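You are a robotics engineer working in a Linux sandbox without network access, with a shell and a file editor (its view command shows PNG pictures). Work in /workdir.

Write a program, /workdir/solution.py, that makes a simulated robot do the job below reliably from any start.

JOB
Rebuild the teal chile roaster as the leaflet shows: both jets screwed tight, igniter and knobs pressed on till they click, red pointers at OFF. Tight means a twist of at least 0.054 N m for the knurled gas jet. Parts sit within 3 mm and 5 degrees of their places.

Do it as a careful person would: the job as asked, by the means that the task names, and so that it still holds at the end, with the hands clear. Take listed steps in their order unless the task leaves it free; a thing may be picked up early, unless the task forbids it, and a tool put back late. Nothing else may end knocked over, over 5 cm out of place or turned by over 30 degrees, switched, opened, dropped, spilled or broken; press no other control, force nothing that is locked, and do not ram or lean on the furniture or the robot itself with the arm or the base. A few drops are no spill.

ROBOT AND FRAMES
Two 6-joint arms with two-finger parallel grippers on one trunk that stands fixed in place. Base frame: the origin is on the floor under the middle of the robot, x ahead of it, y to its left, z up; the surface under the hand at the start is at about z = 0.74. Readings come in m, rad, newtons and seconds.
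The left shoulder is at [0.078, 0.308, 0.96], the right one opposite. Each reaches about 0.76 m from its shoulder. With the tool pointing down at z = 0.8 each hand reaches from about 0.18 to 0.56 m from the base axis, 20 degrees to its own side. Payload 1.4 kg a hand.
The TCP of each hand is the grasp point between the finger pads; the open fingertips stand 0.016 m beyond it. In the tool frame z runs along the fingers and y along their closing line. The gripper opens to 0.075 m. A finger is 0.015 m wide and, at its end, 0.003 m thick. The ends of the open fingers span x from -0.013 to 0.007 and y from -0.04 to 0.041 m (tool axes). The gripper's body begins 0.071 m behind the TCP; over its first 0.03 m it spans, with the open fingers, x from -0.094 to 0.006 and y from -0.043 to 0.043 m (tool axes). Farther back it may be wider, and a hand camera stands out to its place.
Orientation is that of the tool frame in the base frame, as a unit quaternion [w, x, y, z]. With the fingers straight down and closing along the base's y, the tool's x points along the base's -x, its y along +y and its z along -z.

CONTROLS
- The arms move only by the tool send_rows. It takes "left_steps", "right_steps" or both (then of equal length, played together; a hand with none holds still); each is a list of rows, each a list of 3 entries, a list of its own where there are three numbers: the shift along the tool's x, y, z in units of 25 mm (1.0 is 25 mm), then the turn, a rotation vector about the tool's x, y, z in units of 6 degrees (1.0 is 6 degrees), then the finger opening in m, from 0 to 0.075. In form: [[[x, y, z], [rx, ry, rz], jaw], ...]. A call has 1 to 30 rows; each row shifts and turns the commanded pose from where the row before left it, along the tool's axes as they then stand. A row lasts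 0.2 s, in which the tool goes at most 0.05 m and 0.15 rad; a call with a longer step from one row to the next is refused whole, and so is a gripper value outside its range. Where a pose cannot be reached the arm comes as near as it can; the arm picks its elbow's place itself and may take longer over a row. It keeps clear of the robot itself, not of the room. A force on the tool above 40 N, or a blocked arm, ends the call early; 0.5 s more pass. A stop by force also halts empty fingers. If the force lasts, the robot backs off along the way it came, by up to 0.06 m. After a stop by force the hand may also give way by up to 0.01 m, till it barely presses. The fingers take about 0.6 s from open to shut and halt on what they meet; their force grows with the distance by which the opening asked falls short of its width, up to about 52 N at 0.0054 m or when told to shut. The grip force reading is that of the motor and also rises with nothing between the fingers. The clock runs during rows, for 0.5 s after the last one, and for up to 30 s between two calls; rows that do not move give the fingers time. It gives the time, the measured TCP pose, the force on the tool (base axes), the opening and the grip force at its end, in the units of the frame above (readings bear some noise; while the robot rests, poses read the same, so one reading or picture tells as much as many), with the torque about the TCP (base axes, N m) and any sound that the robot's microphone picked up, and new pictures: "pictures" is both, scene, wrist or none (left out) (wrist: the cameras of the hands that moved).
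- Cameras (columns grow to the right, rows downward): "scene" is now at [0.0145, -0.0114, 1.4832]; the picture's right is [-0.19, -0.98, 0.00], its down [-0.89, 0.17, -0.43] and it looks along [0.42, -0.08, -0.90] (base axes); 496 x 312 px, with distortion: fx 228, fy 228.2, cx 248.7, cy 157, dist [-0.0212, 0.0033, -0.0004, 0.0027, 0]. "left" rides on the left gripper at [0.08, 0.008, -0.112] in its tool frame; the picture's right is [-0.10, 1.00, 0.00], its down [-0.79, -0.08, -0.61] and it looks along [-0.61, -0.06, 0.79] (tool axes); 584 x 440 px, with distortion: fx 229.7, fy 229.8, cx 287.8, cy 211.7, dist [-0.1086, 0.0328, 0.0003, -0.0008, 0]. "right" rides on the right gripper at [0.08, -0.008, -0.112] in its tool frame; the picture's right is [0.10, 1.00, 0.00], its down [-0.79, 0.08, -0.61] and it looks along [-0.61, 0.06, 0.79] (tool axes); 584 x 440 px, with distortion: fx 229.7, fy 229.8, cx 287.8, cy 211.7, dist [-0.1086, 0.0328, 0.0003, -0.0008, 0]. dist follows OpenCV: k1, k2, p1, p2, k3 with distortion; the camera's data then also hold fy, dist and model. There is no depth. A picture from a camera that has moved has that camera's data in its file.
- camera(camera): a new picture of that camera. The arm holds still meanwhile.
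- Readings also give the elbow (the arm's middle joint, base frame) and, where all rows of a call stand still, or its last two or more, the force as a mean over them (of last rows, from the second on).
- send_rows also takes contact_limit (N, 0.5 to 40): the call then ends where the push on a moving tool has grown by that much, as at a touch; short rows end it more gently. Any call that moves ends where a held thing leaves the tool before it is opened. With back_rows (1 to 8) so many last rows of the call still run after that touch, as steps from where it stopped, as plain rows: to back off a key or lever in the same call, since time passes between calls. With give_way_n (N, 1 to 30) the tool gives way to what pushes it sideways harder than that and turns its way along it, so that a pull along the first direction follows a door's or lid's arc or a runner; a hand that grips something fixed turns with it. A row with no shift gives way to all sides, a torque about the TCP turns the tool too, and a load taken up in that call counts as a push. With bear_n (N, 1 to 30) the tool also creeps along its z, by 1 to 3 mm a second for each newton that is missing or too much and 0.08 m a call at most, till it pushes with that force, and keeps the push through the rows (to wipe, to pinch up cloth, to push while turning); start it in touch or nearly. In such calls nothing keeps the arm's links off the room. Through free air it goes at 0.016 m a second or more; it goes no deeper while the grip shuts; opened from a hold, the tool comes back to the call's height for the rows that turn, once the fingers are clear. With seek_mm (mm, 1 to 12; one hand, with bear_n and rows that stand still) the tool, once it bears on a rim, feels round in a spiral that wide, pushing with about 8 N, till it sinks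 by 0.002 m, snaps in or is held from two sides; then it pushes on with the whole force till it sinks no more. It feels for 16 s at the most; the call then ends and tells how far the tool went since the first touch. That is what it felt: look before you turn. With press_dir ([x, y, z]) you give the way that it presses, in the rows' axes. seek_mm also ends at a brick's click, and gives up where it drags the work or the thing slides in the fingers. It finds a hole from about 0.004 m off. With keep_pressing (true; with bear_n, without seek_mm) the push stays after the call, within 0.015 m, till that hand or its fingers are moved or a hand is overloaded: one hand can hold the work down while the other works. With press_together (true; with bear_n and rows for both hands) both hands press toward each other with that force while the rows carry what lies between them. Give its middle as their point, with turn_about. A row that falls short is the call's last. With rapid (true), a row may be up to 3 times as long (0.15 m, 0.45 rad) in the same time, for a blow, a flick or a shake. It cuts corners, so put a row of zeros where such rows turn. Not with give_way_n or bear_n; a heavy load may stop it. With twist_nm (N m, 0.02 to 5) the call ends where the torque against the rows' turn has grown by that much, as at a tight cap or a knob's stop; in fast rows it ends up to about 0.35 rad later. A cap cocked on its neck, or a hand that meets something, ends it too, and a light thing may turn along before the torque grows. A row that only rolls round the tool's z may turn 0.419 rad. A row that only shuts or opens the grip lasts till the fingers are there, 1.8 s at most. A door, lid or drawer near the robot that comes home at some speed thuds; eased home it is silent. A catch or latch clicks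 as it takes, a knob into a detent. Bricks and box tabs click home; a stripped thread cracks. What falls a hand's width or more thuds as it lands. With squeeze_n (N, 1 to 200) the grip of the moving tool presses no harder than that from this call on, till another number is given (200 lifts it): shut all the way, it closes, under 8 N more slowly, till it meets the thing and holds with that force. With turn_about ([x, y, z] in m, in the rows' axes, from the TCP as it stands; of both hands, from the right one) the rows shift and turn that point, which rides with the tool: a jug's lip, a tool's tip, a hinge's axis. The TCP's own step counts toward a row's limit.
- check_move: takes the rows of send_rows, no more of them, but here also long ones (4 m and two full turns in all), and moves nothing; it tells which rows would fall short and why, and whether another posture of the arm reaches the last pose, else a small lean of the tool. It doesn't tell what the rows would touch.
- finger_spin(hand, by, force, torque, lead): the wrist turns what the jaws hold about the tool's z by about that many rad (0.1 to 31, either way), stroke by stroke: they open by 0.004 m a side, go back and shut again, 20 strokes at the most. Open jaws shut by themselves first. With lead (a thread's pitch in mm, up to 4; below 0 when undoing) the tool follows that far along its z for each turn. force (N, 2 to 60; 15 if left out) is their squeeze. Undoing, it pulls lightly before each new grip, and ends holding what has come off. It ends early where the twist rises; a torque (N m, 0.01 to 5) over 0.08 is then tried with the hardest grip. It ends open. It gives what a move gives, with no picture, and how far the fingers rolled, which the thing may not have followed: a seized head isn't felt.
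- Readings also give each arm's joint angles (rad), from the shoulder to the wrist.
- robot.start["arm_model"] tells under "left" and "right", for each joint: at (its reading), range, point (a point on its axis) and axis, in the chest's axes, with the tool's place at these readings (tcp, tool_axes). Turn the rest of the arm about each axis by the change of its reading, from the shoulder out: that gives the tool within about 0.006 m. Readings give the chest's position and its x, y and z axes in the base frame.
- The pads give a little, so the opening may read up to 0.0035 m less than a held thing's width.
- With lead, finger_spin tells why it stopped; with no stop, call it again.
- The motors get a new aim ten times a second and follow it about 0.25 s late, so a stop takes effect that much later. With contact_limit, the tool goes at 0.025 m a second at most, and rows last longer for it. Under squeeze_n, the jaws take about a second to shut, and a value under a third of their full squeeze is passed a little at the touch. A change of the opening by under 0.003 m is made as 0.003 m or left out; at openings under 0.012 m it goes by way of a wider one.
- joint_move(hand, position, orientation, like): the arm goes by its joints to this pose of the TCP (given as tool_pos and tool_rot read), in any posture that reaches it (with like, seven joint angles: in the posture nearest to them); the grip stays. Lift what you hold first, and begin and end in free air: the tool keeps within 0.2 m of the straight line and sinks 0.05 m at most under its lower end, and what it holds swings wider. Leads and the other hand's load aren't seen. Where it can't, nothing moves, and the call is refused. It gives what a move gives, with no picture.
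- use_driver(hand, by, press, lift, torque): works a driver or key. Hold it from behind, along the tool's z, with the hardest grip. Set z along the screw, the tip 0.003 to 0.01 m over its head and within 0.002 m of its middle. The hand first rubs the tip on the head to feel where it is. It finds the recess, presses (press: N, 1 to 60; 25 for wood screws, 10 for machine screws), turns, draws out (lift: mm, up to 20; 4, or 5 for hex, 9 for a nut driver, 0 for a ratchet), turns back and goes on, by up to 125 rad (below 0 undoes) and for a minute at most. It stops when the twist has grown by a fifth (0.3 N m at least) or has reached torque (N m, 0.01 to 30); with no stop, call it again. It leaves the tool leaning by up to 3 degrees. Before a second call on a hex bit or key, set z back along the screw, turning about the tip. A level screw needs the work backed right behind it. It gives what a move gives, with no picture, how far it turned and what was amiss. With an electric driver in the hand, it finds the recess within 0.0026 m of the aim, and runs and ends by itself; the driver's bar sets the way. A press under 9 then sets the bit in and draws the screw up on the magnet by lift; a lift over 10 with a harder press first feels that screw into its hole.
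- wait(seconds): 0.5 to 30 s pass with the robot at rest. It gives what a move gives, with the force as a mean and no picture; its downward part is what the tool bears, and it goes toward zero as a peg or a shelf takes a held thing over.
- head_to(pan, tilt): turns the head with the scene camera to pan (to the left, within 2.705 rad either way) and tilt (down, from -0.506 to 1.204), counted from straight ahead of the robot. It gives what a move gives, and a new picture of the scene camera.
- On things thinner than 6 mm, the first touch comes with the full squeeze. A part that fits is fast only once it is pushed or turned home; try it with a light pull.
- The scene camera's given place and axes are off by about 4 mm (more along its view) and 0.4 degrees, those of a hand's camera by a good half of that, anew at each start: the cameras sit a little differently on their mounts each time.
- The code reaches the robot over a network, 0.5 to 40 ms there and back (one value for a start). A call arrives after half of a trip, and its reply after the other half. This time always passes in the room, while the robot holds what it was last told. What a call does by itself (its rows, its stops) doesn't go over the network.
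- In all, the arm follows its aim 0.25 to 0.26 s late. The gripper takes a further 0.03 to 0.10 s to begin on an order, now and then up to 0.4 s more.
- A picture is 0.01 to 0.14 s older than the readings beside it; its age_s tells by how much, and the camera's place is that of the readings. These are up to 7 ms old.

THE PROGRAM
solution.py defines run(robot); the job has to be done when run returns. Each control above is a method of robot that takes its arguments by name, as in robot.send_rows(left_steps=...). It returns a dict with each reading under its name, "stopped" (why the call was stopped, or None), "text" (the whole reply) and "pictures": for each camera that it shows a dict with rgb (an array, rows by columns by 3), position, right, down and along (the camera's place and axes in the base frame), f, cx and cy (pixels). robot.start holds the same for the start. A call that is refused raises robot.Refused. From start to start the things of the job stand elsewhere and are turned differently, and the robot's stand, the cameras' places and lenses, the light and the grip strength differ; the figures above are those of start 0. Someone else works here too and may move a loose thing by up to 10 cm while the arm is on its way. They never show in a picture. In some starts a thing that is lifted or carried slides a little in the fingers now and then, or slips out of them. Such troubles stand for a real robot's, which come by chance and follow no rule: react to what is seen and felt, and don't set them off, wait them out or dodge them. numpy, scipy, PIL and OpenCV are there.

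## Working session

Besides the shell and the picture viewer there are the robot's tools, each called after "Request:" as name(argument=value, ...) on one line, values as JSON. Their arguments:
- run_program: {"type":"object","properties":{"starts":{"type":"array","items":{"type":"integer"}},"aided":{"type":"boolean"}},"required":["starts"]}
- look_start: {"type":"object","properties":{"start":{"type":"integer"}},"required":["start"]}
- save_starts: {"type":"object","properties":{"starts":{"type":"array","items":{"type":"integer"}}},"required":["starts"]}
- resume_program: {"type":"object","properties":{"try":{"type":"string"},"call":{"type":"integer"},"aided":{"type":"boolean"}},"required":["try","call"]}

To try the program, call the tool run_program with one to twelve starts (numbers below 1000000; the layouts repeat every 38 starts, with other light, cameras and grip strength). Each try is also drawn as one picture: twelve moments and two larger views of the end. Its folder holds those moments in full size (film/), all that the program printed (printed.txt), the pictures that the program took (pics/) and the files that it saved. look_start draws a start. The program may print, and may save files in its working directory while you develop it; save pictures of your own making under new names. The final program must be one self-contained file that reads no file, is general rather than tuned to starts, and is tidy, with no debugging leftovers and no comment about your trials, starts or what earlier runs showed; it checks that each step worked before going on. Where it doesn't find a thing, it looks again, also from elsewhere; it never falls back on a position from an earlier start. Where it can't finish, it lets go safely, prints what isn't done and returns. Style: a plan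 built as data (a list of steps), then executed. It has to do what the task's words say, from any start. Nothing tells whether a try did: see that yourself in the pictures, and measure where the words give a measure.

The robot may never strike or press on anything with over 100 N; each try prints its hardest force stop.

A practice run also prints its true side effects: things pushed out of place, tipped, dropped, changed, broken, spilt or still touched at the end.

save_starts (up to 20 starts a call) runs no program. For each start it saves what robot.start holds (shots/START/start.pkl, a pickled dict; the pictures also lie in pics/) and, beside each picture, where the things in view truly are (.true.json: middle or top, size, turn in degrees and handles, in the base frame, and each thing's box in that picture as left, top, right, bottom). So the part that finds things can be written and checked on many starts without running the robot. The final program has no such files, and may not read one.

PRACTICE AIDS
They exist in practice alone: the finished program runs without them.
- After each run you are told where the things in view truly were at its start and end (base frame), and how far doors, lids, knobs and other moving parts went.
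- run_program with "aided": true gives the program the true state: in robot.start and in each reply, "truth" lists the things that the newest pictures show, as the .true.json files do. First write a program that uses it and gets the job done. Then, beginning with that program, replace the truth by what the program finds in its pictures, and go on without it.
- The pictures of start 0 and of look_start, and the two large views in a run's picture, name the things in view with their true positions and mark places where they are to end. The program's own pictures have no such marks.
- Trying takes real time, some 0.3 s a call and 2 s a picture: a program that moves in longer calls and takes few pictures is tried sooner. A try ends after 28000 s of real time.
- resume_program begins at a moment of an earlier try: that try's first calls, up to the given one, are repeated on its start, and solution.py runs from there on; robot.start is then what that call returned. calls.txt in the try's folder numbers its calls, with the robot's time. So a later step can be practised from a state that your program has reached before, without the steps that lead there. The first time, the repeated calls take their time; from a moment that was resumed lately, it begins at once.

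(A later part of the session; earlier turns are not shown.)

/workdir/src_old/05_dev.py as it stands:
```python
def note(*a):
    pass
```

```bash
cd /workdir; cat src/82_route.py src/90_plan.py src/95_run.py src/05_dev.py; cat tools/dr.py
```

```text
# ----------------------------------------------------- planning the grasps

EXTRA_MOVE = 25.0    # the cost of setting a part down once more
CRAMPED, HOPELESS = 80.0, 200.0


def hand_costs(arm, poses, opening, relief):
    """What it costs to bring the open hand down to each of these poses."""
    lean = np.degrees(np.arccos(np.clip(-poses[..., 2, 2], -1, 1)))
    gaze = np.degrees(np.arccos(np.clip(poses[..., 2, :3] @ (0.54, 0, -0.84), -1, 1)))
    cost = (arm.strain(poses) + 0.5 * np.minimum(arm.strain(raised(poses, 25)), 100)
            + 0.15 * lean + 0.3 * np.maximum(0, gaze - 80))
    near = (cost < np.inf) & (lean < 74)
    tips, rest = hand_points(opening)
    for points, margin, room, price in ((tips, 1, 1.5, 100), (tips, 2, 0, 2), (tips, 4, 0, 0.5),
                                        (rest, 4, 3, 30), (rest, 9, 15, 0.5)):
        lack = np.maximum(0, room - relief.clearance(poses[near], points, margin))
        cost[near] += price * np.minimum(lack, 10)
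    return np.where(near, cost, np.inf)


class Route:
    """The cheapest way of a part to its seat, if need be with a new grasp on the way."""

    def __init__(self, bench, part, step):
        self.part, self.kind, self.arm = part, part.kind, bench.carrier
        self.relief = bench.relief(without=part)
        self.ways = list(itertools.product(bench.arms, self.kind.grips))
        self.stations = [bench.roaster @ step.seat]
        self.solve()
        if self.cost > EXTRA_MOVE + 10:
            self.stations += self.spare_seats(bench) + self.spare_places(bench)
            self.solve()

    def spare_seats(self, bench):
        others = [other.pose for other in bench.loose if other is not self.part]
        return [seat @ at(0, 0, 0, turn) for seat in bench.free_seats(self.kind)
                if all(norm((seat - pose)[:3, 3]) > 20 for pose in others)
                for turn in self.kind.spare_turns]

    def spare_places(self, bench):
        """Poses on bare table near the robot."""
        radius, rest = self.kind.radius, self.kind.rest_like(self.part.pose)
        places = grid((380, 0), (160, 420), 20).reshape(-1, 3) + (0, 0, TABLE)
        places = places[(self.relief.height(places, radius + 25) == TABLE) & (places[:, 0] > 180 + radius)]
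        if len(places) == 0 or rest is None:
            return []
        crowding = sum(self.relief.height(places, radius + more) > TABLE for more in (50, 80))
        merit = -abs(places[:, 0] - 300) - abs(abs(places[:, 1]) - 200) / 2 - 60 * crowding
        return [frame(places[k]) @ attitude for k in best_apart(places, merit, 120, 5)
                for attitude in headings(rest, self.kind.symmetry, 30)]

    def costs(self, arm, grip, pose, grasps, relief):
        """Rows for the part's equal turns, and columns for the grasps."""
        return grip.risk + hand_costs(arm, pose @ self.kind.turns[:, None] @ grasps, grip.opening, relief)

    def solve(self):
        """Find what it costs to go on from each station, and from that the best next move."""
        tables = [np.array([self.costs(arm, grip, station, grip.poses, self.relief).min(0)
                            for station in self.stations]) for arm, grip in self.ways]
        onward = np.r_[0, np.full(len(self.stations) - 1, np.inf)]
        for _ in range(4):
            after = [(1.5 * table + onward[:, None]).min(0) for table in tables]
            again = np.min([(table + then).min(1) for table, then in zip(tables, after)], 0)
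            onward = np.minimum(onward, again + EXTRA_MOVE)
        if self.arm and self.arm.load:
            self.choose_station(onward)
        else:
            self.choose_grasp(after)

    def choose_grasp(self, after):
        options = []
        for (arm, grip), then in zip(self.ways, after):
            cost = self.costs(arm, grip, self.part.pose, grip.poses, self.relief) + then
            turn, grasp = np.unravel_index(cost.argmin(), cost.shape)
            options.append((cost.min(), arm, grip, self.kind.turns[turn] @ grip.poses[grasp]))
        self.cost, self.arm, self.grip, self.grasp = min(options, key=lambda option: option[0])

    def choose_station(self, onward):
        """Where to set the part down as it now sits in the hand, and at which of its equal turns."""
        cost = np.array([self.costs(self.arm, self.arm.hold, station, inv(self.arm.held)[None], self.relief)
                         for station in self.stations])[..., 0] * 1.5 + onward[:, None]
        station, turn = np.unravel_index(cost.argmin(), cost.shape)
        self.cost, self.final = cost.min(), station == 0
        self.station = self.stations[station] @ self.kind.turns[turn]


RAKE = Grip(np.array([at(-gap, 0, 7) @ frame(w=(0, np.radians(tilt), 0)) @ pinch((9, 0, 0), yaw, lean)
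                      for gap in (3, 5, 7) for tilt in (0, 10) for yaw in (90, 270) for lean in (-15, 0, 15, 30)]),
            0, 18)


def plan_rake(bench, part):
    """Cost, arm, first pose and pull of the best way to roll a lying part to where it can be taken."""
    kind, relief, options = part.kind, bench.relief(without=part), []
    middle = carry(part.pose, kind.shape[0].core().mean(0))
    ground = at(*middle[:2], middle[2] - kind.radius, yaw_of(part.pose @ inv(ALONG_X)))
    for arm, heading in itertools.product(bench.arms, (60, 75, 90, 105, 120, 240, 255, 270, 285, 300)):
        way = (ground @ at(0, 0, 0, heading))[:3, 0]
        starts = np.vstack([ground @ at(x, 0, 0, heading) @ RAKE.poses for x in (-6, 0, 6)])
        lead = np.tile(carry(RAKE.poses, PADS[:3, 3][None])[:, 0, 0], 3)
        first = hand_costs(arm, starts, RAKE.opening, relief) + 3 * lead + 0.1 * abs(heading % 180 - 90)
        worst = 0
        for length in (8, 13, 20, 30, 42) if first.min() < 2 * HOPELESS else ():
            pull = frame(length * way)
            worst = np.maximum(worst, hand_costs(arm, pull @ starts, RAKE.opening, relief))
            cost = first + worst + min(
                hand_costs(arm, pull @ part.pose @ grip.poses, grip.opening, relief).min() for grip in kind.grips)
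            options.append((cost.min() - 0.1 * length, arm, starts[cost.argmin()], pull))
    return min(options, key=lambda option: option[0], default=(np.inf, None, None, None))


# ---------------------------------------------------------------- the plan

@dataclass(eq=False)
class Step:
    name: str
    kind: Kind
    seat: np.ndarray
    fasten: object = None


def slot(angle):
    return at(0, 0, 0, angle) @ at(101.65, 0, 1, 180)


PLAN = [
    Step("screw in the left gas jet", JET, at(*STUDS[0], 3), screw),
    Step("screw in the right gas jet", JET, at(*STUDS[1], 3), screw),
    Step("press in the igniter", IGNITER, at(*SOCKET, 2), press),
    Step("set the burner body over the jets", BURNER, at(0, 0, 0)),
    Step("set on the large flame ring", LARGE_RING, at(0, 0, 24)),
    Step("set on the large flame cover", LARGE_COVER, at(0, 0, 32)),
    Step("set on the small flame ring", SMALL_RING, at(0, 0, 36)),
    Step("set on the small flame cover", SMALL_COVER, at(0, 0, 44)),
    Step("put in the back left pan support", SUPPORT, slot(45)),
    Step("put in the back right pan support", SUPPORT, slot(315)),
    Step("put in the front left pan support", SUPPORT, slot(135)),
    Step("put in the front right pan support", SUPPORT, slot(225)),
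    Step("press on the left knob", KNOB, at(*STEMS[0], 3), press),
    Step("press on the right knob", KNOB, at(*STEMS[1], 3), press),
    Step("lay the screen on the supports", SCREEN, at(0, 0, 70.5, -90)),
]


# ---------------------------------------------------------- doing the plan

PATIENCE = 8    # troubles that one piece of work may meet


def get_bearings(bench):
    bench.find_landmarks()
    for arm in bench.arms:
        bench.place_lens(arm)
        bench.survey_roaster(arm)


def seat_part(bench, step):
    for _ in range(12):
        (deliver if bench.carrier else fetch)(bench, step)
        if step in bench.fitted:
            return
    raise Trouble(f"the {step.kind.name} does not get nearer to its seat")


def recover(bench, trouble):
    """After a trouble: stop pushing, see what the hands still hold, and lift them clear."""
    for arm in bench.arms:
        arm.bias = np.zeros(6)
        if arm.pose[2, 3] > 930 and not arm.load:
            continue
        arm.relax()
        if arm.load and not arm.hold.fits(arm.width):
            bench.last_place[arm.load.kind], arm.load = np.r_[arm.pose[:2, 3], TABLE + 30], None
        arm.weight = arm.load.kind.weight if arm.load else 0.0
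        if not arm.load and arm.jaw == 0:
            arm.grip(arm.width + 12)
        arm.line(raised(arm.pose, 30))
    if isinstance(trouble, Unseen):
        bench.survey_roaster(bench.carrier or bench.nearer_arm(bench.roaster[:3, 3]))


def persist(bench, work, *arguments):
    """Do a piece of work, and after a trouble go on with it from where things then stand."""
    trouble = None
    for _ in range(PATIENCE):
        try:
            if trouble:
                recover(bench, trouble)
            return work(bench, *arguments)
        except (Trouble, bench.robot.Refused) as error:
            note("TROUBLE", str(error))
            trouble = error
    raise Trouble(str(trouble))


def stand_back(bench):
    """Put back what a hand still holds, and take both hands out of the way."""
    if bench.carrier:
        put(bench, bench.carrier, inv(bench.roaster) @ bench.carrier.load.pose)
    for arm in bench.arms:
        bench.park(arm)


def run(robot):
    bench, todo = Bench(robot), list(PLAN)
    try:
        for work in (get_bearings, bring_roaster, Bench.survey_parts):
            persist(bench, work)
        for step in PLAN:
            persist(bench, seat_part, step)
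            if step.fasten:
                persist(bench, step.fasten, step)
            todo.remove(step)
    except Trouble as trouble:
        print(f"Stopped, because {trouble}. Not done:", *(step.name for step in todo), sep="\n- ")
    try:
        persist(bench, stand_back)
    except Trouble as trouble:
        print(f"The hands are not out of the way, because {trouble}.")
def note(*a, **k):
    pass


"""logging harness around core.run for practice runs"""
import sys; sys.path.insert(0,'/workdir/tools')
from dv import *
import dv, core, traceback
LOG=[None]; BENCH=[None]; T0=time.time()
def say(*a):
    print(f'#{REC[0].n} t{REC[0].t:.0f}',*a,file=LOG[0],flush=True)
class Rec2(Rec):
    def __getattr__(s,name):
        if name.startswith('_'): raise AttributeError(name)
        if name=='Refused': return s._r.Refused
        def f(**k):
            try: r=getattr(s._r,name)(**k)
            except s._r.Refused as e: s.n+=1; say('REFUSED',name,str(e)[:300]); raise
            s.n+=1; s.log.append((name,{a:b for a,b in k.items() if 'steps' not in a},{a:b for a,b in r.items() if a not in('pictures','text')})); s.t=r.get('time_s',s.t)
            if r.get('truth') is not None and r.get('pictures'): s.truth=r['truth']
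            extra=' | '.join(l for l in r['text'].split('\n') if l.strip() and not l.startswith(('left_','right_','chest','time_s','head pan','left joints','right joints','stops so far')))
            if extra and name not in('camera','head_to') or r.get('stopped'): say('   **',name,extra[:300])
            return r
        return f
NAMES={getattr(core,v).name:k for k,v in KINDNAMES.items()}
def middle(kind): return np.r_[((kind.surface.min(0)+kind.surface.max(0))/2)[:2],HEIGHT[kind.name]/2]
def versus(kind,pose):
    c=carry(pose,middle(kind)); ts=[t for t in REC[0].truth if t['name']==NAMES[kind.name]]
    if not ts: return ''
    t=min(ts,key=lambda t:norm(1000*np.array(t['centre'])-c)); p=1000*np.array(t['centre'])
    out='| err %s'%(c-p)
    R=[x for x in REC[0].truth if x['name']=='chile roaster']
    if R:
        R=true_roaster(R); l=carry(inv(R),p)
        if abs(l[0]+32)<150 and abs(l[1])<130: out+=' rel %s true %s'%(carry(inv(BENCH[0].roaster),c)-l,l-(0,0,middle(kind)[2]))
    out+=' tilt %.0f'%t['tilt']
    if kind.symmetry!=ROUND: out+=' dyaw %.1f'%wrap(yaw_of(pose)-yaw_of(part_pose(t)),180)
    return out
def show(x):
    return fmt(x) if isinstance(x,np.ndarray) and x.shape==(4,4) else fmtw(x) if isinstance(x,np.ndarray) and x.shape==(6,) else '%.2f'%x if isinstance(x,float) else x
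PICS={}
def keep(tag,shot,pose):
    rec=REC[0]
    if id(shot.rgb) not in PICS: PICS[id(shot.rgb)]=(shot.rgb,cv2.imencode('.jpg',shot.rgb,[cv2.IMWRITE_JPEG_QUALITY,97,cv2.IMWRITE_JPEG_SAMPLING_FACTOR,cv2.IMWRITE_JPEG_SAMPLING_FACTOR_444])[1])
    rec.notes.append(dict(tag=tag,n=rec.n,jpg=PICS[id(shot.rgb)][1],pic=dict(f=shot.focal[0],fy=shot.focal[1],cx=shot.centre[0],cy=shot.centre[1],dist=shot.dist),cam=shot.pose.copy(),
        bodies=[(shape_name(s),p) for s,p in shot.bodies],pose=pose,truth=rec.truth,roaster=BENCH[0].roaster,width=[a.width for a in BENCH[0].arms]))
    for k in list(PICS)[:-3]: del PICS[k]
def shape_name(s):
    if s is CAMERA_BODY: return 'camera'
    for m in (*KINDS,*LANDMARKS):
        if m.shape is s: return m.name
    return next(w for w in range(-5,82) if hand_shape(w) is s)
def named(n): return CAMERA_BODY if n=='camera' else hand_shape(n) if isinstance(n,int) else next(m for m in (*KINDS,*LANDMARKS) if m.name==n).shape
def reshot(n): return Shot(dict(n['pic'],rgb=cv2.imdecode(n['jpg'],1)),n['cam'],[(named(s),p) for s,p in n['bodies']])
def _note(tag,*a):
    if len(a)>=3 and isinstance(a[2],Fit):
        shot,model,fit=a[:3]
        if fit.pose is None: return say(tag,'none')
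        if tag.startswith('sight') and (fit.count<60 or (model is not ROASTER and fit.score<0.42)): return
        if tag.startswith('stock') and fit.score<0.3: return
        extra=versus(model,fit.pose) if isinstance(model,Kind) else ''
        R=[x for x in REC[0].truth if x['name']=='chile roaster']
        if model is ROASTER and R: extra='| err '+fmtw(twist(BENCH[0].roaster,true_roaster(R)))
        say(tag,*([] if tag.startswith('sight') else [fmt(fit.pose)]),'s%.2f n%d'%(fit.score,fit.count),*map(show,a[3:]),extra); keep(tag,shot,fit.pose)
    elif tag in('poised','lowered'):
        b,arm,station,x=a; say(tag,fmtw(twist(inv(b.roaster)@arm.pose@arm.held,station)),show(x),'w%.1f'%arm.width,'bend %.2f'%arm.q[2])
    else: say(tag,*map(show,a))
core.note=_note
_Bench=core.Bench
def go(robot,body=None,state=None):
    LOG[0]=open('log.txt','w')
    class B(_Bench):
        def __new__(cls,r):
            if state:
                b=pickle.load(open(glob.glob('/workdir/runs/'+state)[0],'rb')); b.robot._r=robot; REC[0]=b.robot
            else: b=_Bench(r)
            BENCH[0]=b; return b
    REC[0]=Rec2(robot); core.Bench=B
    persist=core.persist
    def logged(bench,work,*a):
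        say('=====',work.__name__,*[s.name for s in a],'real %.0f cpu %.0f'%(time.time()-T0,time.process_time())); return persist(bench,work,*a)
    core.persist=logged
    try:
        if body: body(B(REC[0]))
        else: core.run(REC[0])
    except Exception: traceback.print_exc(); traceback.print_exc(file=LOG[0])
    finally:
        say('end real %.0f cpu %.0f'%(time.time()-T0,time.process_time())); pickle.dump(REC[0].notes,open('notes.pkl','wb')); pickle.dump(REC[0].log[1:],open('log.pkl','wb'))
HEIGHT={'gas jet':16,'igniter':32,'burner body':43,'large flame ring':14,'large flame cover':12,'small flame ring':14,'small flame cover':14,'pan support':77,'gas knob':28,'roasting screen':36}
def truly(step):
    k=step.kind; m=middle(k).copy(); m[2]=HEIGHT[k.name]/2; R=[x for x in REC[0].truth if x['name']=='chile roaster']
    ts=[t for t in REC[0].truth if t['name']==NAMES[k.name]]
    if not R or not ts: return None
    offs=[(carry(inv(true_roaster(R)),1000*np.array(t['centre']))-carry(step.seat,m),t['tilt']) for t in ts]
    return min(offs,key=lambda o:norm(o[0]))
_confirm=core.confirm
OVERRULE=[False]
def confirm2(bench,arm,step,part):
    try: _confirm(bench,arm,step,part); ok=True
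    except Trouble as e: ok=False; err=e
    t=truly(step)
    if t is not None:
        good=norm(t[0][:2])<4 and abs(t[0][2])<2.5 and t[1]<5
        say('verdict',ok,good,t[0],t[1])
        if good and not ok and OVERRULE[0]:
            if part in bench.loose: bench.loose.remove(part)
            bench.fitted.append(step); return
    if not ok: raise err
core.confirm=confirm2
def steps(ks):
    def body(b):
        for work in (get_bearings,bring_roaster,Bench.survey_parts): core.persist(b,work)
        for k in ks:
            try:
                core.persist(b,seat_part,PLAN[k])
                if PLAN[k].fasten: core.persist(b,PLAN[k].fasten,PLAN[k])
            except Trouble as e:
                say('TROUBLE GIVEN UP',e); core.persist(b,stand_back)
        core.persist(b,stand_back)
    return body
```

```bash
cd /workdir; cat src/54_parts.py src/51_hand.py src/52_models.py
```

```text
# --------------------------------------------------------------- the parts
# A part's frame has its origin under its middle, as it sits on the roaster.

ROUND = 15    # a round part is taken to look the same after every turn of so many degrees
ALONG_X = frame(w=(0, np.pi / 2, 0))
LEANS = range(-20, 56, 5)
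CLEAR = {BLACK: 0.3, RED: 0.1, WOOD: 0.22}    # the contrast at which a mark is taken to be seen


@dataclass(eq=False)
class Grip:
    poses: np.ndarray    # of the hand, in the part's frame
    width: float
    opening: int
    squeeze: int = 200
    risk: float = 0.0    # what it costs on top, if the hold is poor

    def fits(self, width):
        return abs(width - self.width) < 3.5


def pinches(point, yaws=(0,), leans=LEANS):
    return np.array([pinch(point, yaw, lean) for yaw in yaws for lean in leans])


def table_pinches(rest, places, yaws, leans, gap=1.7):
    """Grasps on a part that lies so, with the fingertips just off the table."""
    return inv(rest) @ np.vstack([pinches((x, y, gap), yaws, leans) for x, y in places])


def plate(corners):
    """A black piece that stands in the x-z plane."""
    return Hull(BLACK, [(x, y, z) for x, z in corners for y in (-3.65, 3.65)])


def lying(radius, middle):
    return at(-middle, 0, radius) @ ALONG_X


def headings(rest, period, step):
    """The distinct attitudes of a part that rests so and, upright, has this symmetry."""
    return [at(0, 0, 0, yaw) @ rest for yaw in range(0, period if abs(rest[2, 2]) > 0.9 else 360, step)]


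@dataclass(eq=False)
class Kind(Model):
    name: str
    shape: list
    grips: list
    lift: float                 # so far above its seat, it is clear of it
    count: int = 1
    weight: float = 0.0         # N
    symmetry: int = ROUND
    marks: int = 0              # so many of its last solids tell how it is turned
    play: float = 2.0           # so far off its seat, it still goes in
    rim: float = 5.0            # so far above its seat it rests if it does not
    aside: float = 0.0          # so far beside its seat, it stands out against what is below
    enough: float = 1.2         # how much outline and colour together prove it to be there
    rests: tuple = (np.eye(4),)    # the ways in which it lies on flat ground
    homes: tuple = ()           # its places in the stand
    spare_turns: tuple = ()     # turns at which a seat can hold it between two grasps

    def __post_init__(self):
        super().__init__(self.name, self.shape)
        self.turns = np.array([at(0, 0, 0, yaw) for yaw in range(0, 360, self.symmetry)])
        self.surface = points_on(self.shape, 6)
        self.radius = int(norm(self.surface[:, :2]).max())
        self.lean = 2.5 + 150 / norm(self.surface).max()    # so aslant it may seem on its seat

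    def best_turn(self, shot, pose):
        """The pose turned about the part's own axis to where its marks stand out, and whether they do."""
        poses = pose @ np.array([at(0, 0, 0, yaw) for yaw in np.arange(-0.5, 0.5, 1 / 180) * self.symmetry])
        contrast = np.zeros(len(poses))
        for mark in self.shape[len(self.shape) - self.marks:]:
            inside, around = (shot.sample(shot.bands, shot.project(carry(poses, points)))[..., mark.colour]
                              for points in (mark.core(), halo(mark)))
            contrast += np.maximum(0, inside.mean(1) - np.percentile(around, 80, axis=1)) / CLEAR[mark.colour]
        return (poses[contrast.argmax()], True) if contrast.max() > 1 else (pose, not self.marks)

    def rest_like(self, pose):
        """The way of lying that this pose comes close to, if any."""
        return next((rest for rest in self.rests if rest[2, :3] @ pose[2, :3] > 0.87), None)

    def in_view(self, shot, pose, pixels=0):
        """Whether a picture shows most of the part, and at least so large."""
        points = carry(pose, self.surface)
        return (norm(pose[:3, 3] - shot.eye) < 420 and np.ptp(shot.project(points), axis=0).max() > pixels
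                and shot.sees(points, self.shape).mean() > 0.62)


@dataclass(eq=False)
class Part:
    kind: Kind
    pose: np.ndarray


UPRIGHT, ROLLED, FALLEN = np.eye(4), lying(7.3, 6), lying(6, 19)
FLAT = [at(0, 38 * sign, 3.65) @ frame(w=(sign * np.pi / 2, 0, 0)) for sign in (1, -1)]
JET = Kind(
    "gas jet", [Tube(BRASS, 7.6, -0.5, 11.5), Tube(BRASS, 3.1, 11.5, 15.8)],
    [Grip(pinches((0, 0, 3.5)), 13.7, 25, 25),
     Grip(table_pinches(ROLLED, [(0, 0)], (0, 180), range(-30, 56, 5), 3.5), 13.7, 25, 25, risk=20)],
    lift=9, count=2, play=1.5, rests=[UPRIGHT, ROLLED], homes=[at(x, 110, 22) for x in (-23, 23)])
IGNITER = Kind(
    "igniter", [Tube(WHITE, 6.3, 10, 29), Tube(WHITE, 2.9, 29, 31.5), Tube(BRASS, 2.7, 0, 10)],
    [Grip(table_pinches(FALLEN, [(-3, y) for y in (-2, 0, 2)], (75, 90, 105, 255, 270, 285), (0, 20, 40)),
          31.5, 42, 25),
     Grip(table_pinches(FALLEN, [(x, 0) for x in (-5, 0, 6)], (0, 180), range(-30, 56, 5)), 10.6, 19, 40),
     Grip(pinches((0, 0, 14), leans=range(-45, 56, 5)), 10.6, 26, 40)],
    lift=11, play=1.5, rim=6, rests=[UPRIGHT, FALLEN], homes=[at(0, 60, 13)])
BURNER = Kind(
    "burner body", [Tube(METAL, 56.6, 18, 24), Tube(METAL, 49.9, 0, 18), Tube(METAL, 35, 24, 28, 31),
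                    Tube(METAL, 14.5, 24, 37), Tube(METAL, 9.5, 37, 43),
                    *(Tube(BLACK, 3.1, 24, 24.3, pose=at(0, y, 0)) for y in (22, -22))],
    [Grip(pinches((0, 0, 26), range(0, 180, 10)), 28.6, 44),
     Grip(pinches((0, 0, 38.5), range(0, 180, 10), range(60, 80, 4)), 18.5, 36)], lift=20, weight=2.3, symmetry=180, marks=2)
LARGE_RING = Kind(
    "large flame ring", [Tube(BRASS, 56.6, -0.5, 13.5, 37.2)],
    [Grip(pinches((0, 46.6, 5.5), (0, 180)), 19.2, 34)], lift=10, weight=4.0)
LARGE_COVER = Kind(
    "large flame cover", [Tube(BLACK, 60, 7.6, 9.8, 30), Tube(BLACK, 35, 0, 7.6, 32)],
    [Grip(pinches((0, 45, 3), (0, 180)), 30.2, 44)], lift=10, weight=2.5)
SMALL_RING = Kind(
    "small flame ring", [Tube(BRASS, 19.1, 0.4, 15.1, 12.3)],
    [Grip(pinches((0, 0, 4)), 35.8, 46)], lift=12, weight=0.8, rim=6)
SMALL_COVER = Kind(
    "small flame cover", [Tube(BLACK, 22, 8, 12.6), Tube(BLACK, 9.5, 0, 8)],
    [Grip(pinches((0, 0, 3)), 42.6, 56)], lift=11, weight=0.8, rim=6)
SUPPORT = Kind(
    "pan support", [plate([(-11.5, 0), (11.5, 0), (11.5, 69.5), (-11.5, 69.5)]),
                    plate([(11.5, 48), (20.5, 58), (20.5, 69.5), (11.5, 69.5)]),
                    plate([(20.5, 58), (50, 64), (50, 69.5), (20.5, 69.5)]),
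                    plate([(-11.5, 69.5), (-4, 69.5), (-4, 77), (-11.5, 77)])],
    [Grip(pinches((0, 0, 24), leans=range(-30, 46, 5)), 7.6, 24),
     Grip(np.vstack([table_pinches(rest, [(0, 0)], (90, 270), range(-30, 56, 5)) for rest in FLAT]),
          23, 36, risk=20)],
    lift=20, count=4, weight=0.6, symmetry=360, play=1.3, rim=16, aside=17, rests=FLAT,
    homes=[at(0, y, 6) for y in (11, -29, -69, -109)], spare_turns=(0, 180))
KNOB = Kind(
    "gas knob", [Tube(WHITE, 19.8, 0, 13.5), box(WHITE, (-17.7, 17.7), (-5.5, 5.5), (13.5, 27.5)),
                 box(RED, (2.5, 15.5), (-1.5, 1.5), (27.5, 27.8))],
    [Grip(pinches((0, 0, 4), range(0, 360, 15)), 38.6, 54), Grip(pinches((0, 0, 16), (0, 180)), 10.9, 28)],
    lift=18, count=2, weight=0.3, symmetry=360, marks=1, rim=14)
SCREEN = Kind(
    "roasting screen", [Tube(METAL, 100, 0, 7, 93), Tube(WOOD, 9.3, 112, 171, pose=at(0, 0, 26) @ ALONG_X)],
    [Grip(np.array([hand_pose((123, 0, 26), yaw, lean, side) for yaw in (0, 180)
                    for lean in range(-10, 31, 10) for side in range(-45, 46, 9)]), 19.0, 44)],
    lift=14, weight=2.3, symmetry=360, marks=1, rim=40, enough=1.6, spare_turns=(90, 180, 270))
KINDS = (SCREEN, LARGE_COVER, LARGE_RING, BURNER, SUPPORT, SMALL_COVER, KNOB, SMALL_RING, IGNITER, JET)


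# ------------------------------------------------------------- the gripper

FINGER_FACES = ([(6.5, 16), (-3, 15.5), (-12, 7), (-18, 0), (-34, -20), (6.5, -20)],    # x, z
                [(6.5, -20), (-34, -20), (-60, -40), (-100, -57), (-100, -66), (7, -66)])
HAND_BODY = [box(FINGER, (-100, 7), (-45, 45), (-101, -66)),
             box(FINGER, (-76, -12), (-32, 32), (-200, -101))]
CAMERA_BODY = [box(FINGER, (62, 93), (-26, 26), (-138, -100))]
HAND_CORNERS = np.array([(x, sign * y, z) for sign in (1, -1) for x, y, z in (
    (5, 22, 16), (-12, 25, 7), (-34, 31, -20), (6, 31, -20), (-60, 36, -40), (-100, 45, -57),
    (7, 45, -66), (-100, 45, -101), (93, 26, -100), (93, 26, -138))])
PADS = at(1.5, 0, 12.5)    # where the fingertips hold small things


def finger_part(face, opening):
    corners = np.array([(x, opening / 2 + y, z) for x, z in face
                        for y in (0, np.interp(-z, (-16, 20, 66), (2.5, 11, 24)))])
    return [Hull(FINGER, corners * (1, sign, 1)) for sign in (1, -1)]


@cache
def hand_shape(opening):
    """The gripper in the tool frame, without its camera."""
    return [solid for face in FINGER_FACES for solid in finger_part(face, opening)] + HAND_BODY


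@cache
def hand_points(opening):
    """Points on the two fingertips, and on the rest of the hand."""
    shape = hand_shape(opening)
    return points_on(shape[:2], 5), points_on(shape[2:] + CAMERA_BODY, 18)


def pinch(point, yaw, lean=0.0):
    """The hand pose whose fingertips straddle an upright line and just reach down to a point."""
    rise = 3.5 * np.cos(np.radians(lean)) + 5 * abs(np.sin(np.radians(lean)))
    return hand_pose(np.add(point, (0, 0, rise)), yaw, lean) @ inv(PADS)


class Fingers:
    """The outline of both fingers as their own camera sees it."""

    RIM = np.array([(-34, 0, -25), (-25.1, 0, -12), (-17.8, 0, 0), (-11.6, 0, 7), (-7.2, 0, 12),
                    (-2.9, 0, 15), (4.2, 0.9, 16), (6.2, 2.2, 16), (5, 3.7, 14), (5, 4.8, 8),
                    (5, 6.2, 0), (5, 8.6, -12), (5, 12.2, -20), (5, 16.3, -30), (5, 20.6, -40)])

    swell = 0.001

    def __init__(self, opening):
        rims = [(self.RIM + (0, opening / 2, 0)) * (1, sign, 1) for sign in (1, -1)]
        self.edges = np.vstack([segment(a, b, 2.5) for rim in rims for a, b in zip(rim, rim[1:])])

    def measure(self, shot, pose, reach):
        edges = carry_edges(pose, self.edges)
        pixels, normals = edge_normals(shot, edges)
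        profile = edge_profiles(shot, np.exp(-shot.bands[..., BLACK] / 2), pixels, normals, reach)
        response = 2 * abs(profile[:, 5:-1] - profile[:, 1:-5]) / profile.mean(1, keepdims=True)
        return edges[:, :3], pixels, normals, *best_peaks(response, reach)


# ------------------------------------------------- finding things in pictures

def halo(solid, attitude=np.eye(4)):
    """Points around a solid, where its colour should have ended."""
    points = carry(attitude, solid.points(5))
    low, size = points.min(0), np.ptp(points, axis=0)
    rim = outline(shadow(points) * (1, 1, 0), size.max() / 6)
    margin = 3 + 0.3 * size[2] + 0.05 * size[:2].min()
    return rim[:, :3] + margin * np.cross(rim[:, 3:], (0, 0, 1)) + (0, 0, low[2] + size[2] / 2)


class Model:
    """A shape to look for. Its first solid is the one that tells most."""

    swell = 0.5    # pixels

    def __init__(self, name, shape):
        self.name, self.shape = name, shape
        self.cores = {}
        for colour in dict.fromkeys(solid.colour for solid in shape):
            points = np.vstack([solid.core() for solid in shape if solid.colour == colour])
            self.cores[colour] = np.random.default_rng(0).permutation(points)[:60]

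    def measure(self, shot, pose, reach):
        """Points on the outline, and how far and how clearly the picture shows it beside them."""
        eye, own, others = carry(inv(pose), shot.eye), [(self.shape, pose)], shot.others(self.shape)
        step = 2.5 * norm(eye) / shot.focal[0]
        edges = carry_edges(pose, np.vstack([solid.edges(eye, step) for solid in self.shape]))
        edges = edges[shot.sees(edges[:, :3], self.shape, pose, slack=0.2)]
        if len(edges) < 6:
            raise Unseen(f"the {self.name} is out of view")
        pixels, normals = edge_normals(shot, edges)
        left, right = (cast(own, shot.eye, shot.rays(pixels + k * normals))[1] for k in (1, -1))
        outward, inside = normals * np.where(left < right, -1, 1)[:, None], np.minimum(left, right)
        behind = cast(own + others, shot.eye, shot.rays(pixels + 2 * outward))[1]
        keep = (left != right) & ~((inside == BLACK) & np.isin(behind, (BLACK, FINGER)))
        if keep.sum() < 6:
            raise Unseen(f"the {self.name} is hidden")
        edges, pixels, outward, inside, behind = (a[keep] for a in (edges, pixels, outward, inside, behind))
        profile = edge_profiles(shot, shot.bands, pixels, outward, reach)
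        rise = profile[:, 5:-1] - profile[:, 1:-5]
        response = np.where(behind < inside, 1, -1)[:, None] * rise[np.arange(len(edges)), :,
                                                                     np.minimum(inside, behind)]
        return edges[:, :3], pixels, outward, *best_peaks(response + 0.3 * abs(rise[..., BLACK]), reach)

    def likeness(self, shot, attitude, places=np.zeros((1, 3))):
        """How well the colours in a picture suit this attitude at each of many places."""
        def share(colour, points):
            like, seen = shot.likeness_at(colour, places[:, None] + points)
            return like.sum(1) / np.maximum(seen.sum(1), 0.6 * len(points))

        first, *others = (share(colour, carry(attitude, points))
                          for colour, points in self.cores.items())
        return first + 0.3 * sum(others) - share(self.shape[0].colour, halo(self.shape[0], attitude))

    def guesses(self, shot, attitudes, places, count):
        """The likeliest poses among these attitudes at these places."""
        colour, poses, scores = self.shape[0].colour, [], []
        for attitude in attitudes:
            probes = places[:, None] + carry(attitude, self.cores[colour][:8])
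            likely = places[shot.likeness_at(colour, probes)[0].mean(1) > 0.25]
            if len(likely):
                scores.append(self.likeness(shot, attitude, likely))
                poses.append(attitude + np.pad(likely[..., None], ((0, 0), (0, 1), (3, 0))))
        if not poses:
            return []
        scores, poses = np.concatenate(scores), np.concatenate(poses)
        apart = 4 + 0.15 * np.ptp(self.cores[colour], axis=0).max()
        return [poses[k] for k in best_apart(poses[:, :3, 3], scores, apart, count) if scores[k] > 0.4]


class Landmark(Model):
    """A wooden thing that lies on the table and helps to calibrate the arms."""

    level = TABLE

    def candidates(self, shot, guess, reach, step, turns, count):
        places = grid(guess[:2, 3], reach, step).reshape(-1, 3) + (0, 0, TABLE)
        return self.guesses(shot, [at(0, 0, 0, yaw_of(guess) + a) for a in turns], places, count)


BOARD = Landmark("board", [box(WOOD, (-150, 150), (-137.5, 137.5), (0, 6))])
STAND = Landmark("stand", [box(WOOD, (-42.5, 42.5), (-135, 135), (0, 22))])
# Other people's things lie to the left of the board: low ones first, then tall ones.
KEEP_OUT = [box(WOOD, (-190, 250), (141, 400), (0, 45)), box(WOOD, (-190, 250), (177, 400), (0, 195))]
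```

```bash
cd /workdir; cat src/10_geometry.py src/20_arm.py src/60_calibration.py; cat tools/lg.py
```

```text
import itertools
from dataclasses import dataclass
from functools import cache, cached_property

import cv2
import numpy as np
from scipy.linalg import block_diag
from scipy.spatial import ConvexHull
from scipy.spatial.transform import Rotation


class Trouble(Exception):
    """A step did not work out."""


class Unseen(Trouble):
    """A thing is out of view."""


# ---------------------------------------------------------------- geometry
# Lengths are in mm, poses are 4 x 4 matrices, and a twist is a shift and a
# rotation vector in base axes, taken about the pose's own origin.

def frame(p=(0, 0, 0), w=(0, 0, 0)):
    T = np.eye(4)
    T[:3, :3] = cv2.Rodrigues(np.array(w, float))[0]
    T[:3, 3] = p
    return T


def at(x, y, z, yaw=0.0):
    return frame((x, y, z), (0, 0, np.radians(yaw)))


def inv(T):
    return np.linalg.inv(T)


def carry(T, points):
    """Points as one pose, or each of many, carries them."""
    if T.ndim > 2:
        return points @ T[..., :3, :3].swapaxes(-1, -2) + T[..., None, :3, 3]
    return np.asarray(points, float) @ T[:3, :3].T + T[:3, 3]


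def twist(A, B):
    """The twist that takes pose B to pose A."""
    turn = Rotation.from_matrix(A[:3, :3] @ B[:3, :3].T).as_rotvec()
    return np.r_[A[:3, 3] - B[:3, 3], turn]


def nudge(T, d):
    out = frame(w=d[3:]) @ T
    out[..., :3, 3] = T[..., :3, 3] + d[:3]
    return out


def raised(T, height):
    return at(0, 0, height) @ T


def yaw_of(T):
    return np.degrees(np.arctan2(T[1, 0] - T[0, 1], T[0, 0] + T[1, 1]))


def tilt_of(T):
    return np.degrees(np.arccos(np.clip(abs(T[..., 2, 2]), 0, 1)))


def wrap(angle, period=360.0):
    return (angle + period / 2) % period - period / 2


def norm(v):
    return np.linalg.norm(v, axis=-1)


def hand_pose(p, yaw=0.0, lean=0.0, side=0.0):
    """Fingers down at p, turned by yaw, their tips leaning ahead and to the left."""
    down = np.diag([-1.0, 1, -1, 1])
    return (at(*p, yaw) @ frame(w=(np.radians(side), 0, 0))
            @ frame(w=(0, -np.radians(lean), 0)) @ down)


# -------------------------------------------------------------- kinematics

SHOULDER = {"left": np.array([60.0, 300, 960]), "right": np.array([60.0, -300, 960])}
LINKS = (0.0, 20.0, 264.0, 252.2, 73.9, 0.0)    # along x, before each joint
AXES = np.eye(3)[[2, 1, 1, 1, 2, 0]]
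FLANGE = frame((166.4, 0, -44), (0, np.pi / 2, 0))
LOW = np.array([-2.0, -3.0, 0.25, -1.29, -1.5, -2.05])
HIGH = np.array([2.0, 0.45, 2.7, 1.77, 1.5, 2.05])
STIFFNESS = np.array([80e3, 80e3, 80e3, 10e3, 10e3, 10e3])    # N mm / rad


def forward(side, q):
    """Tool pose and Jacobian at the joint angles q."""
    T = frame(SHOULDER[side])
    points, axes = [], []
    for link, axis, angle in zip(LINKS, AXES, q):
        T = T @ frame((link, 0, 0), axis * angle)
        points.append(T[:3, 3])
        axes.append(T[:3, :3] @ axis)
    T = T @ FLANGE
    return T, np.vstack([np.cross(axes, T[:3, 3] - points).T, np.transpose(axes)])


def inverse(side, T, least_bend=0.0):
    """Joint angles for one pose or many.

    A pose that would stretch the elbow beyond least_bend is drawn in toward
    the shoulder at the same height."""
    x, z = T[..., :3, 0], T[..., :3, 2]
    w = T[..., :3, 3] - FLANGE[0, 3] * z + FLANGE[2, 3] * x - SHOULDER[side]
    swing = np.arctan2(w[..., 1], w[..., 0])
    out = np.stack([np.cos(swing), np.sin(swing), 0 * swing], -1)
    down = np.arctan2(-z[..., 2], (z * out).sum(-1))
    aside = np.arcsin(np.clip(np.cross(out, z)[..., 2], -1, 1))
    k = np.sin(down)[..., None] * out + np.cos(down)[..., None] * [0, 0, 1]
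    roll = np.arctan2((x * np.cross(k, z)).sum(-1), -(x * k).sum(-1))
    a, b = LINKS[2:4]
    r = norm(w[..., :2]) - LINKS[1] - LINKS[4] * np.cos(down)
    h = w[..., 2] + LINKS[4] * np.sin(down)
    r = np.minimum(r, np.sqrt(np.maximum(a * a + b * b + 2 * a * b * np.cos(least_bend) - h * h, 1)))
    bend = np.arccos(np.clip((r * r + h * h - a * a - b * b) / (2 * a * b), -1, 1))
    lift = -np.arctan2(h, r) - np.arctan2(b * np.sin(bend), a + b * np.cos(bend))
    return np.stack([swing, lift, bend, down - lift - bend, aside, roll], -1)


# ------------------------------------------------------------- calibration

LANDMARKS = (ROASTER, BOARD, STAND)


class Calibration:
    """A Kalman filter over the errors of both arms' readings and the landmarks' places.

    An arm's errors are joint offsets, a shift of its base, a shift and a turn of
    its tool, and a local rest that fades as the arm moves on."""

    LOCAL = np.r_[0.9, 0.9, 0.9, np.radians([0.4, 0.4, 0.2])]
    ARM = np.r_[np.radians([0.5, 0.5, 0.7, 3.5, 2.2, 2.8]), 4, 4, 5, 2, 2, 4, [0.007] * 3, LOCAL]
    STATES = dict(zip(("left", "right", *LANDMARKS), np.split(np.arange(51), (21, 42, 45, 48))))

    def __init__(self):
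        self.state, self.covariance, self.last_q = np.zeros(51), np.zeros((51, 51)), {}
        for side in SHOULDER:
            # In the usual working posture, the base's shift makes up for the offsets.
            factors = np.eye(21)
            factors[6:9, :6] = -forward(side, np.array([0, -0.9, 1.2, 1.27, 0, 0]))[1][:3]
            factors *= self.ARM
            self.covariance[np.ix_(*[self.STATES[side]] * 2)] = factors @ factors.T

    def place(self, landmark):
        x, y, yaw = self.state[self.STATES[landmark]]
        return at(x, y, landmark.level, np.degrees(yaw))

    def put(self, landmark, pose, shift, turn):
        """Start again from this pose of a landmark, good to so many mm and degrees."""
        states = self.STATES[landmark]
        self.state[states] = *pose[:2, 3], np.radians(yaw_of(pose))
        self.covariance[states, :] = self.covariance[:, states] = 0
        self.doubt(landmark, shift, turn)

    def doubt(self, landmark, shift, turn):
        states = self.STATES[landmark]
        self.covariance[states, states] += np.array([shift, shift, np.radians(turn)]) ** 2

    def errors(self, side):
        offsets, shift, tool, local = np.split(self.state[self.STATES[side]], (6, 9, 15))
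        return offsets, frame(tool[:3], tool[3:]), local + np.r_[shift, 0, 0, 0]

    def pose(self, side, q):
        """Where the hand truly is at these readings of the joints."""
        offsets, tool, rest = self.errors(side)
        return nudge(forward(side, q + offsets)[0] @ tool, rest)

    def angles(self, side, poses, least_bend):
        offsets, tool, rest = self.errors(side)
        return inverse(side, nudge(poses, -rest) @ inv(tool), least_bend) - offsets

    def moved_to(self, side, q):
        """Let the local error fade. A nearly straight arm's readings count for little."""
        keep = np.exp(-norm(q - self.last_q.get(side, q + 9)) / 0.5)
        local = self.STATES[side][-6:]
        self.state[local] *= keep
        self.covariance[local, :] *= keep
        self.covariance[:, local] *= keep
        size = self.LOCAL * (1 + np.array([8, 8, 8, 2, 2, 2]) * ramp(q[2], 0.85, 0.25) ** 2)
        self.covariance[local, local] += (1 - keep ** 2) * size ** 2
        self.last_q[side] = q

    def sensitivity(self, side, q, point, landmark=None):
        """How the twist by which a thing at this point seems off depends on the state."""
        T, J = forward(side, q + self.errors(side)[0])
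        lever = np.eye(6)
        lever[:3, 3:] = np.cross(np.eye(3), point - T[:3, 3]).T
        H = np.zeros((6, 51))
        H[:, self.STATES[side]] = -lever @ np.hstack(
            [J, np.eye(6, 3), np.kron(np.eye(2), T[:3, :3]), np.eye(6)])
        if landmark:
            H[[0, 1, 5], self.STATES[landmark]] = 1
        return H

    def spread(self, H):
        return H @ self.covariance @ H.T + spread(0.3, 0.3, 0.1, 0.1)

    def update(self, H, seen, information):
        """Take in the twist by which a landmark seemed off its expected pose."""
        noise = inv(information + 1e-3 * inv(self.spread(H))) + spread(0.1, 0.1, 0.03, 0.03)
        gain = self.covariance @ H.T @ inv(H @ self.covariance @ H.T + noise)
        self.state += gain @ seen
        self.covariance -= gain @ H @ self.covariance
        self.covariance = (self.covariance + self.covariance.T) / 2


import sys,glob,re
# lg.py run [start] [level] [from] [to]
run=int(sys.argv[1]); start=sys.argv[2] if len(sys.argv)>2 else '*'; level=int(sys.argv[3]) if len(sys.argv)>3 else 0
lo=int(sys.argv[4]) if len(sys.argv)>4 else 0; hi=int(sys.argv[5]) if len(sys.argv)>5 else 10**9
for f in sorted(glob.glob(f'/workdir/runs/{run:03d}_start{start}/log.txt')):
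    print('#####',f.split('/')[-2]); L=open(f).read().split('\n'); row=''
    for i,l in enumerate(L):
        m=re.match(r'#(\d+) t(\d+) +(.*)',l)
        if not m:
            if l: print(l[:200])
            continue
        n,t,x=int(m[1]),m[2],m[3]
        if not lo<=n<=hi: continue
        if level>=1:
            if level==1 and (re.match(r'sight (stand|board)|stock|push|reached|station .* True',x) or (x.startswith('sight') and float(re.search(r's(\d\.\d+)',x)[1])>=0.5) or (x.startswith('screw') and 'screw' in L[i+1] and 'screw' in L[min(i+2,len(L)-1)] and 'screw' in L[min(i+3,len(L)-1)])): continue
            if level==1: x=re.sub(r'^((?:load|inspect|again) [a-z ]+?) \([^)]*\)',r'\1',x)
            print(f'#{n}',re.sub(r'  +',' ',x)[:190]); continue
        w=x.split()
        if x.startswith('====='):
            if w[1] in('screw','press'): row+=' '+w[1].upper(); continue
            if row: print(row)
            row=f'#{n} t{t} '+(' '.join(w[-7:-4]) if w[1]=='seat_part' else w[1])+':'
        elif x.startswith('TROUBLE'): row+=f' !!#{n}[{x[8:70]}]'
        elif x.startswith('route'): row+=' %s%.0f'%(w[2][0].upper(),float(w[1]))
        elif x.startswith('station') and w[2]=='False': row+=' via'
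        elif x.startswith('lowered'): row+=' d'+re.search(r'\) (\S+)',x)[1][:-1]
        elif x.startswith(('load','inspect')): row+=' '+x[0]+re.search(r' s\d?(\.\d+)',x)[1]
        elif x.startswith('verdict'): row+=(' T' if w[1]==w[2] else ' WRONG-'+w[1])+re.sub(r'\[ +','[',re.sub(r'  +',' ',x[x.index('['):]))
        elif x.startswith('confirm'): row+=' '+re.sub(r'\[ +','[',re.sub(r'  +',' ',x[8:]))
        elif x.startswith('screw') and not 'screw' in L[i+1].split()[2:3]: row+=' %.0f/%s'%(float(w[1]),w[2])
        elif x.startswith('push') and w[-1]=='1': row+=' '+w[1]+'N'
        elif x.startswith('**') and 'heard: snap' not in x or x.startswith('REFUSED'): row+=f' #{n}<{x[3:70]}>'
        elif x.startswith('end'): row+=f' END t{t} '+x[4:]
    if row: print(row)
```

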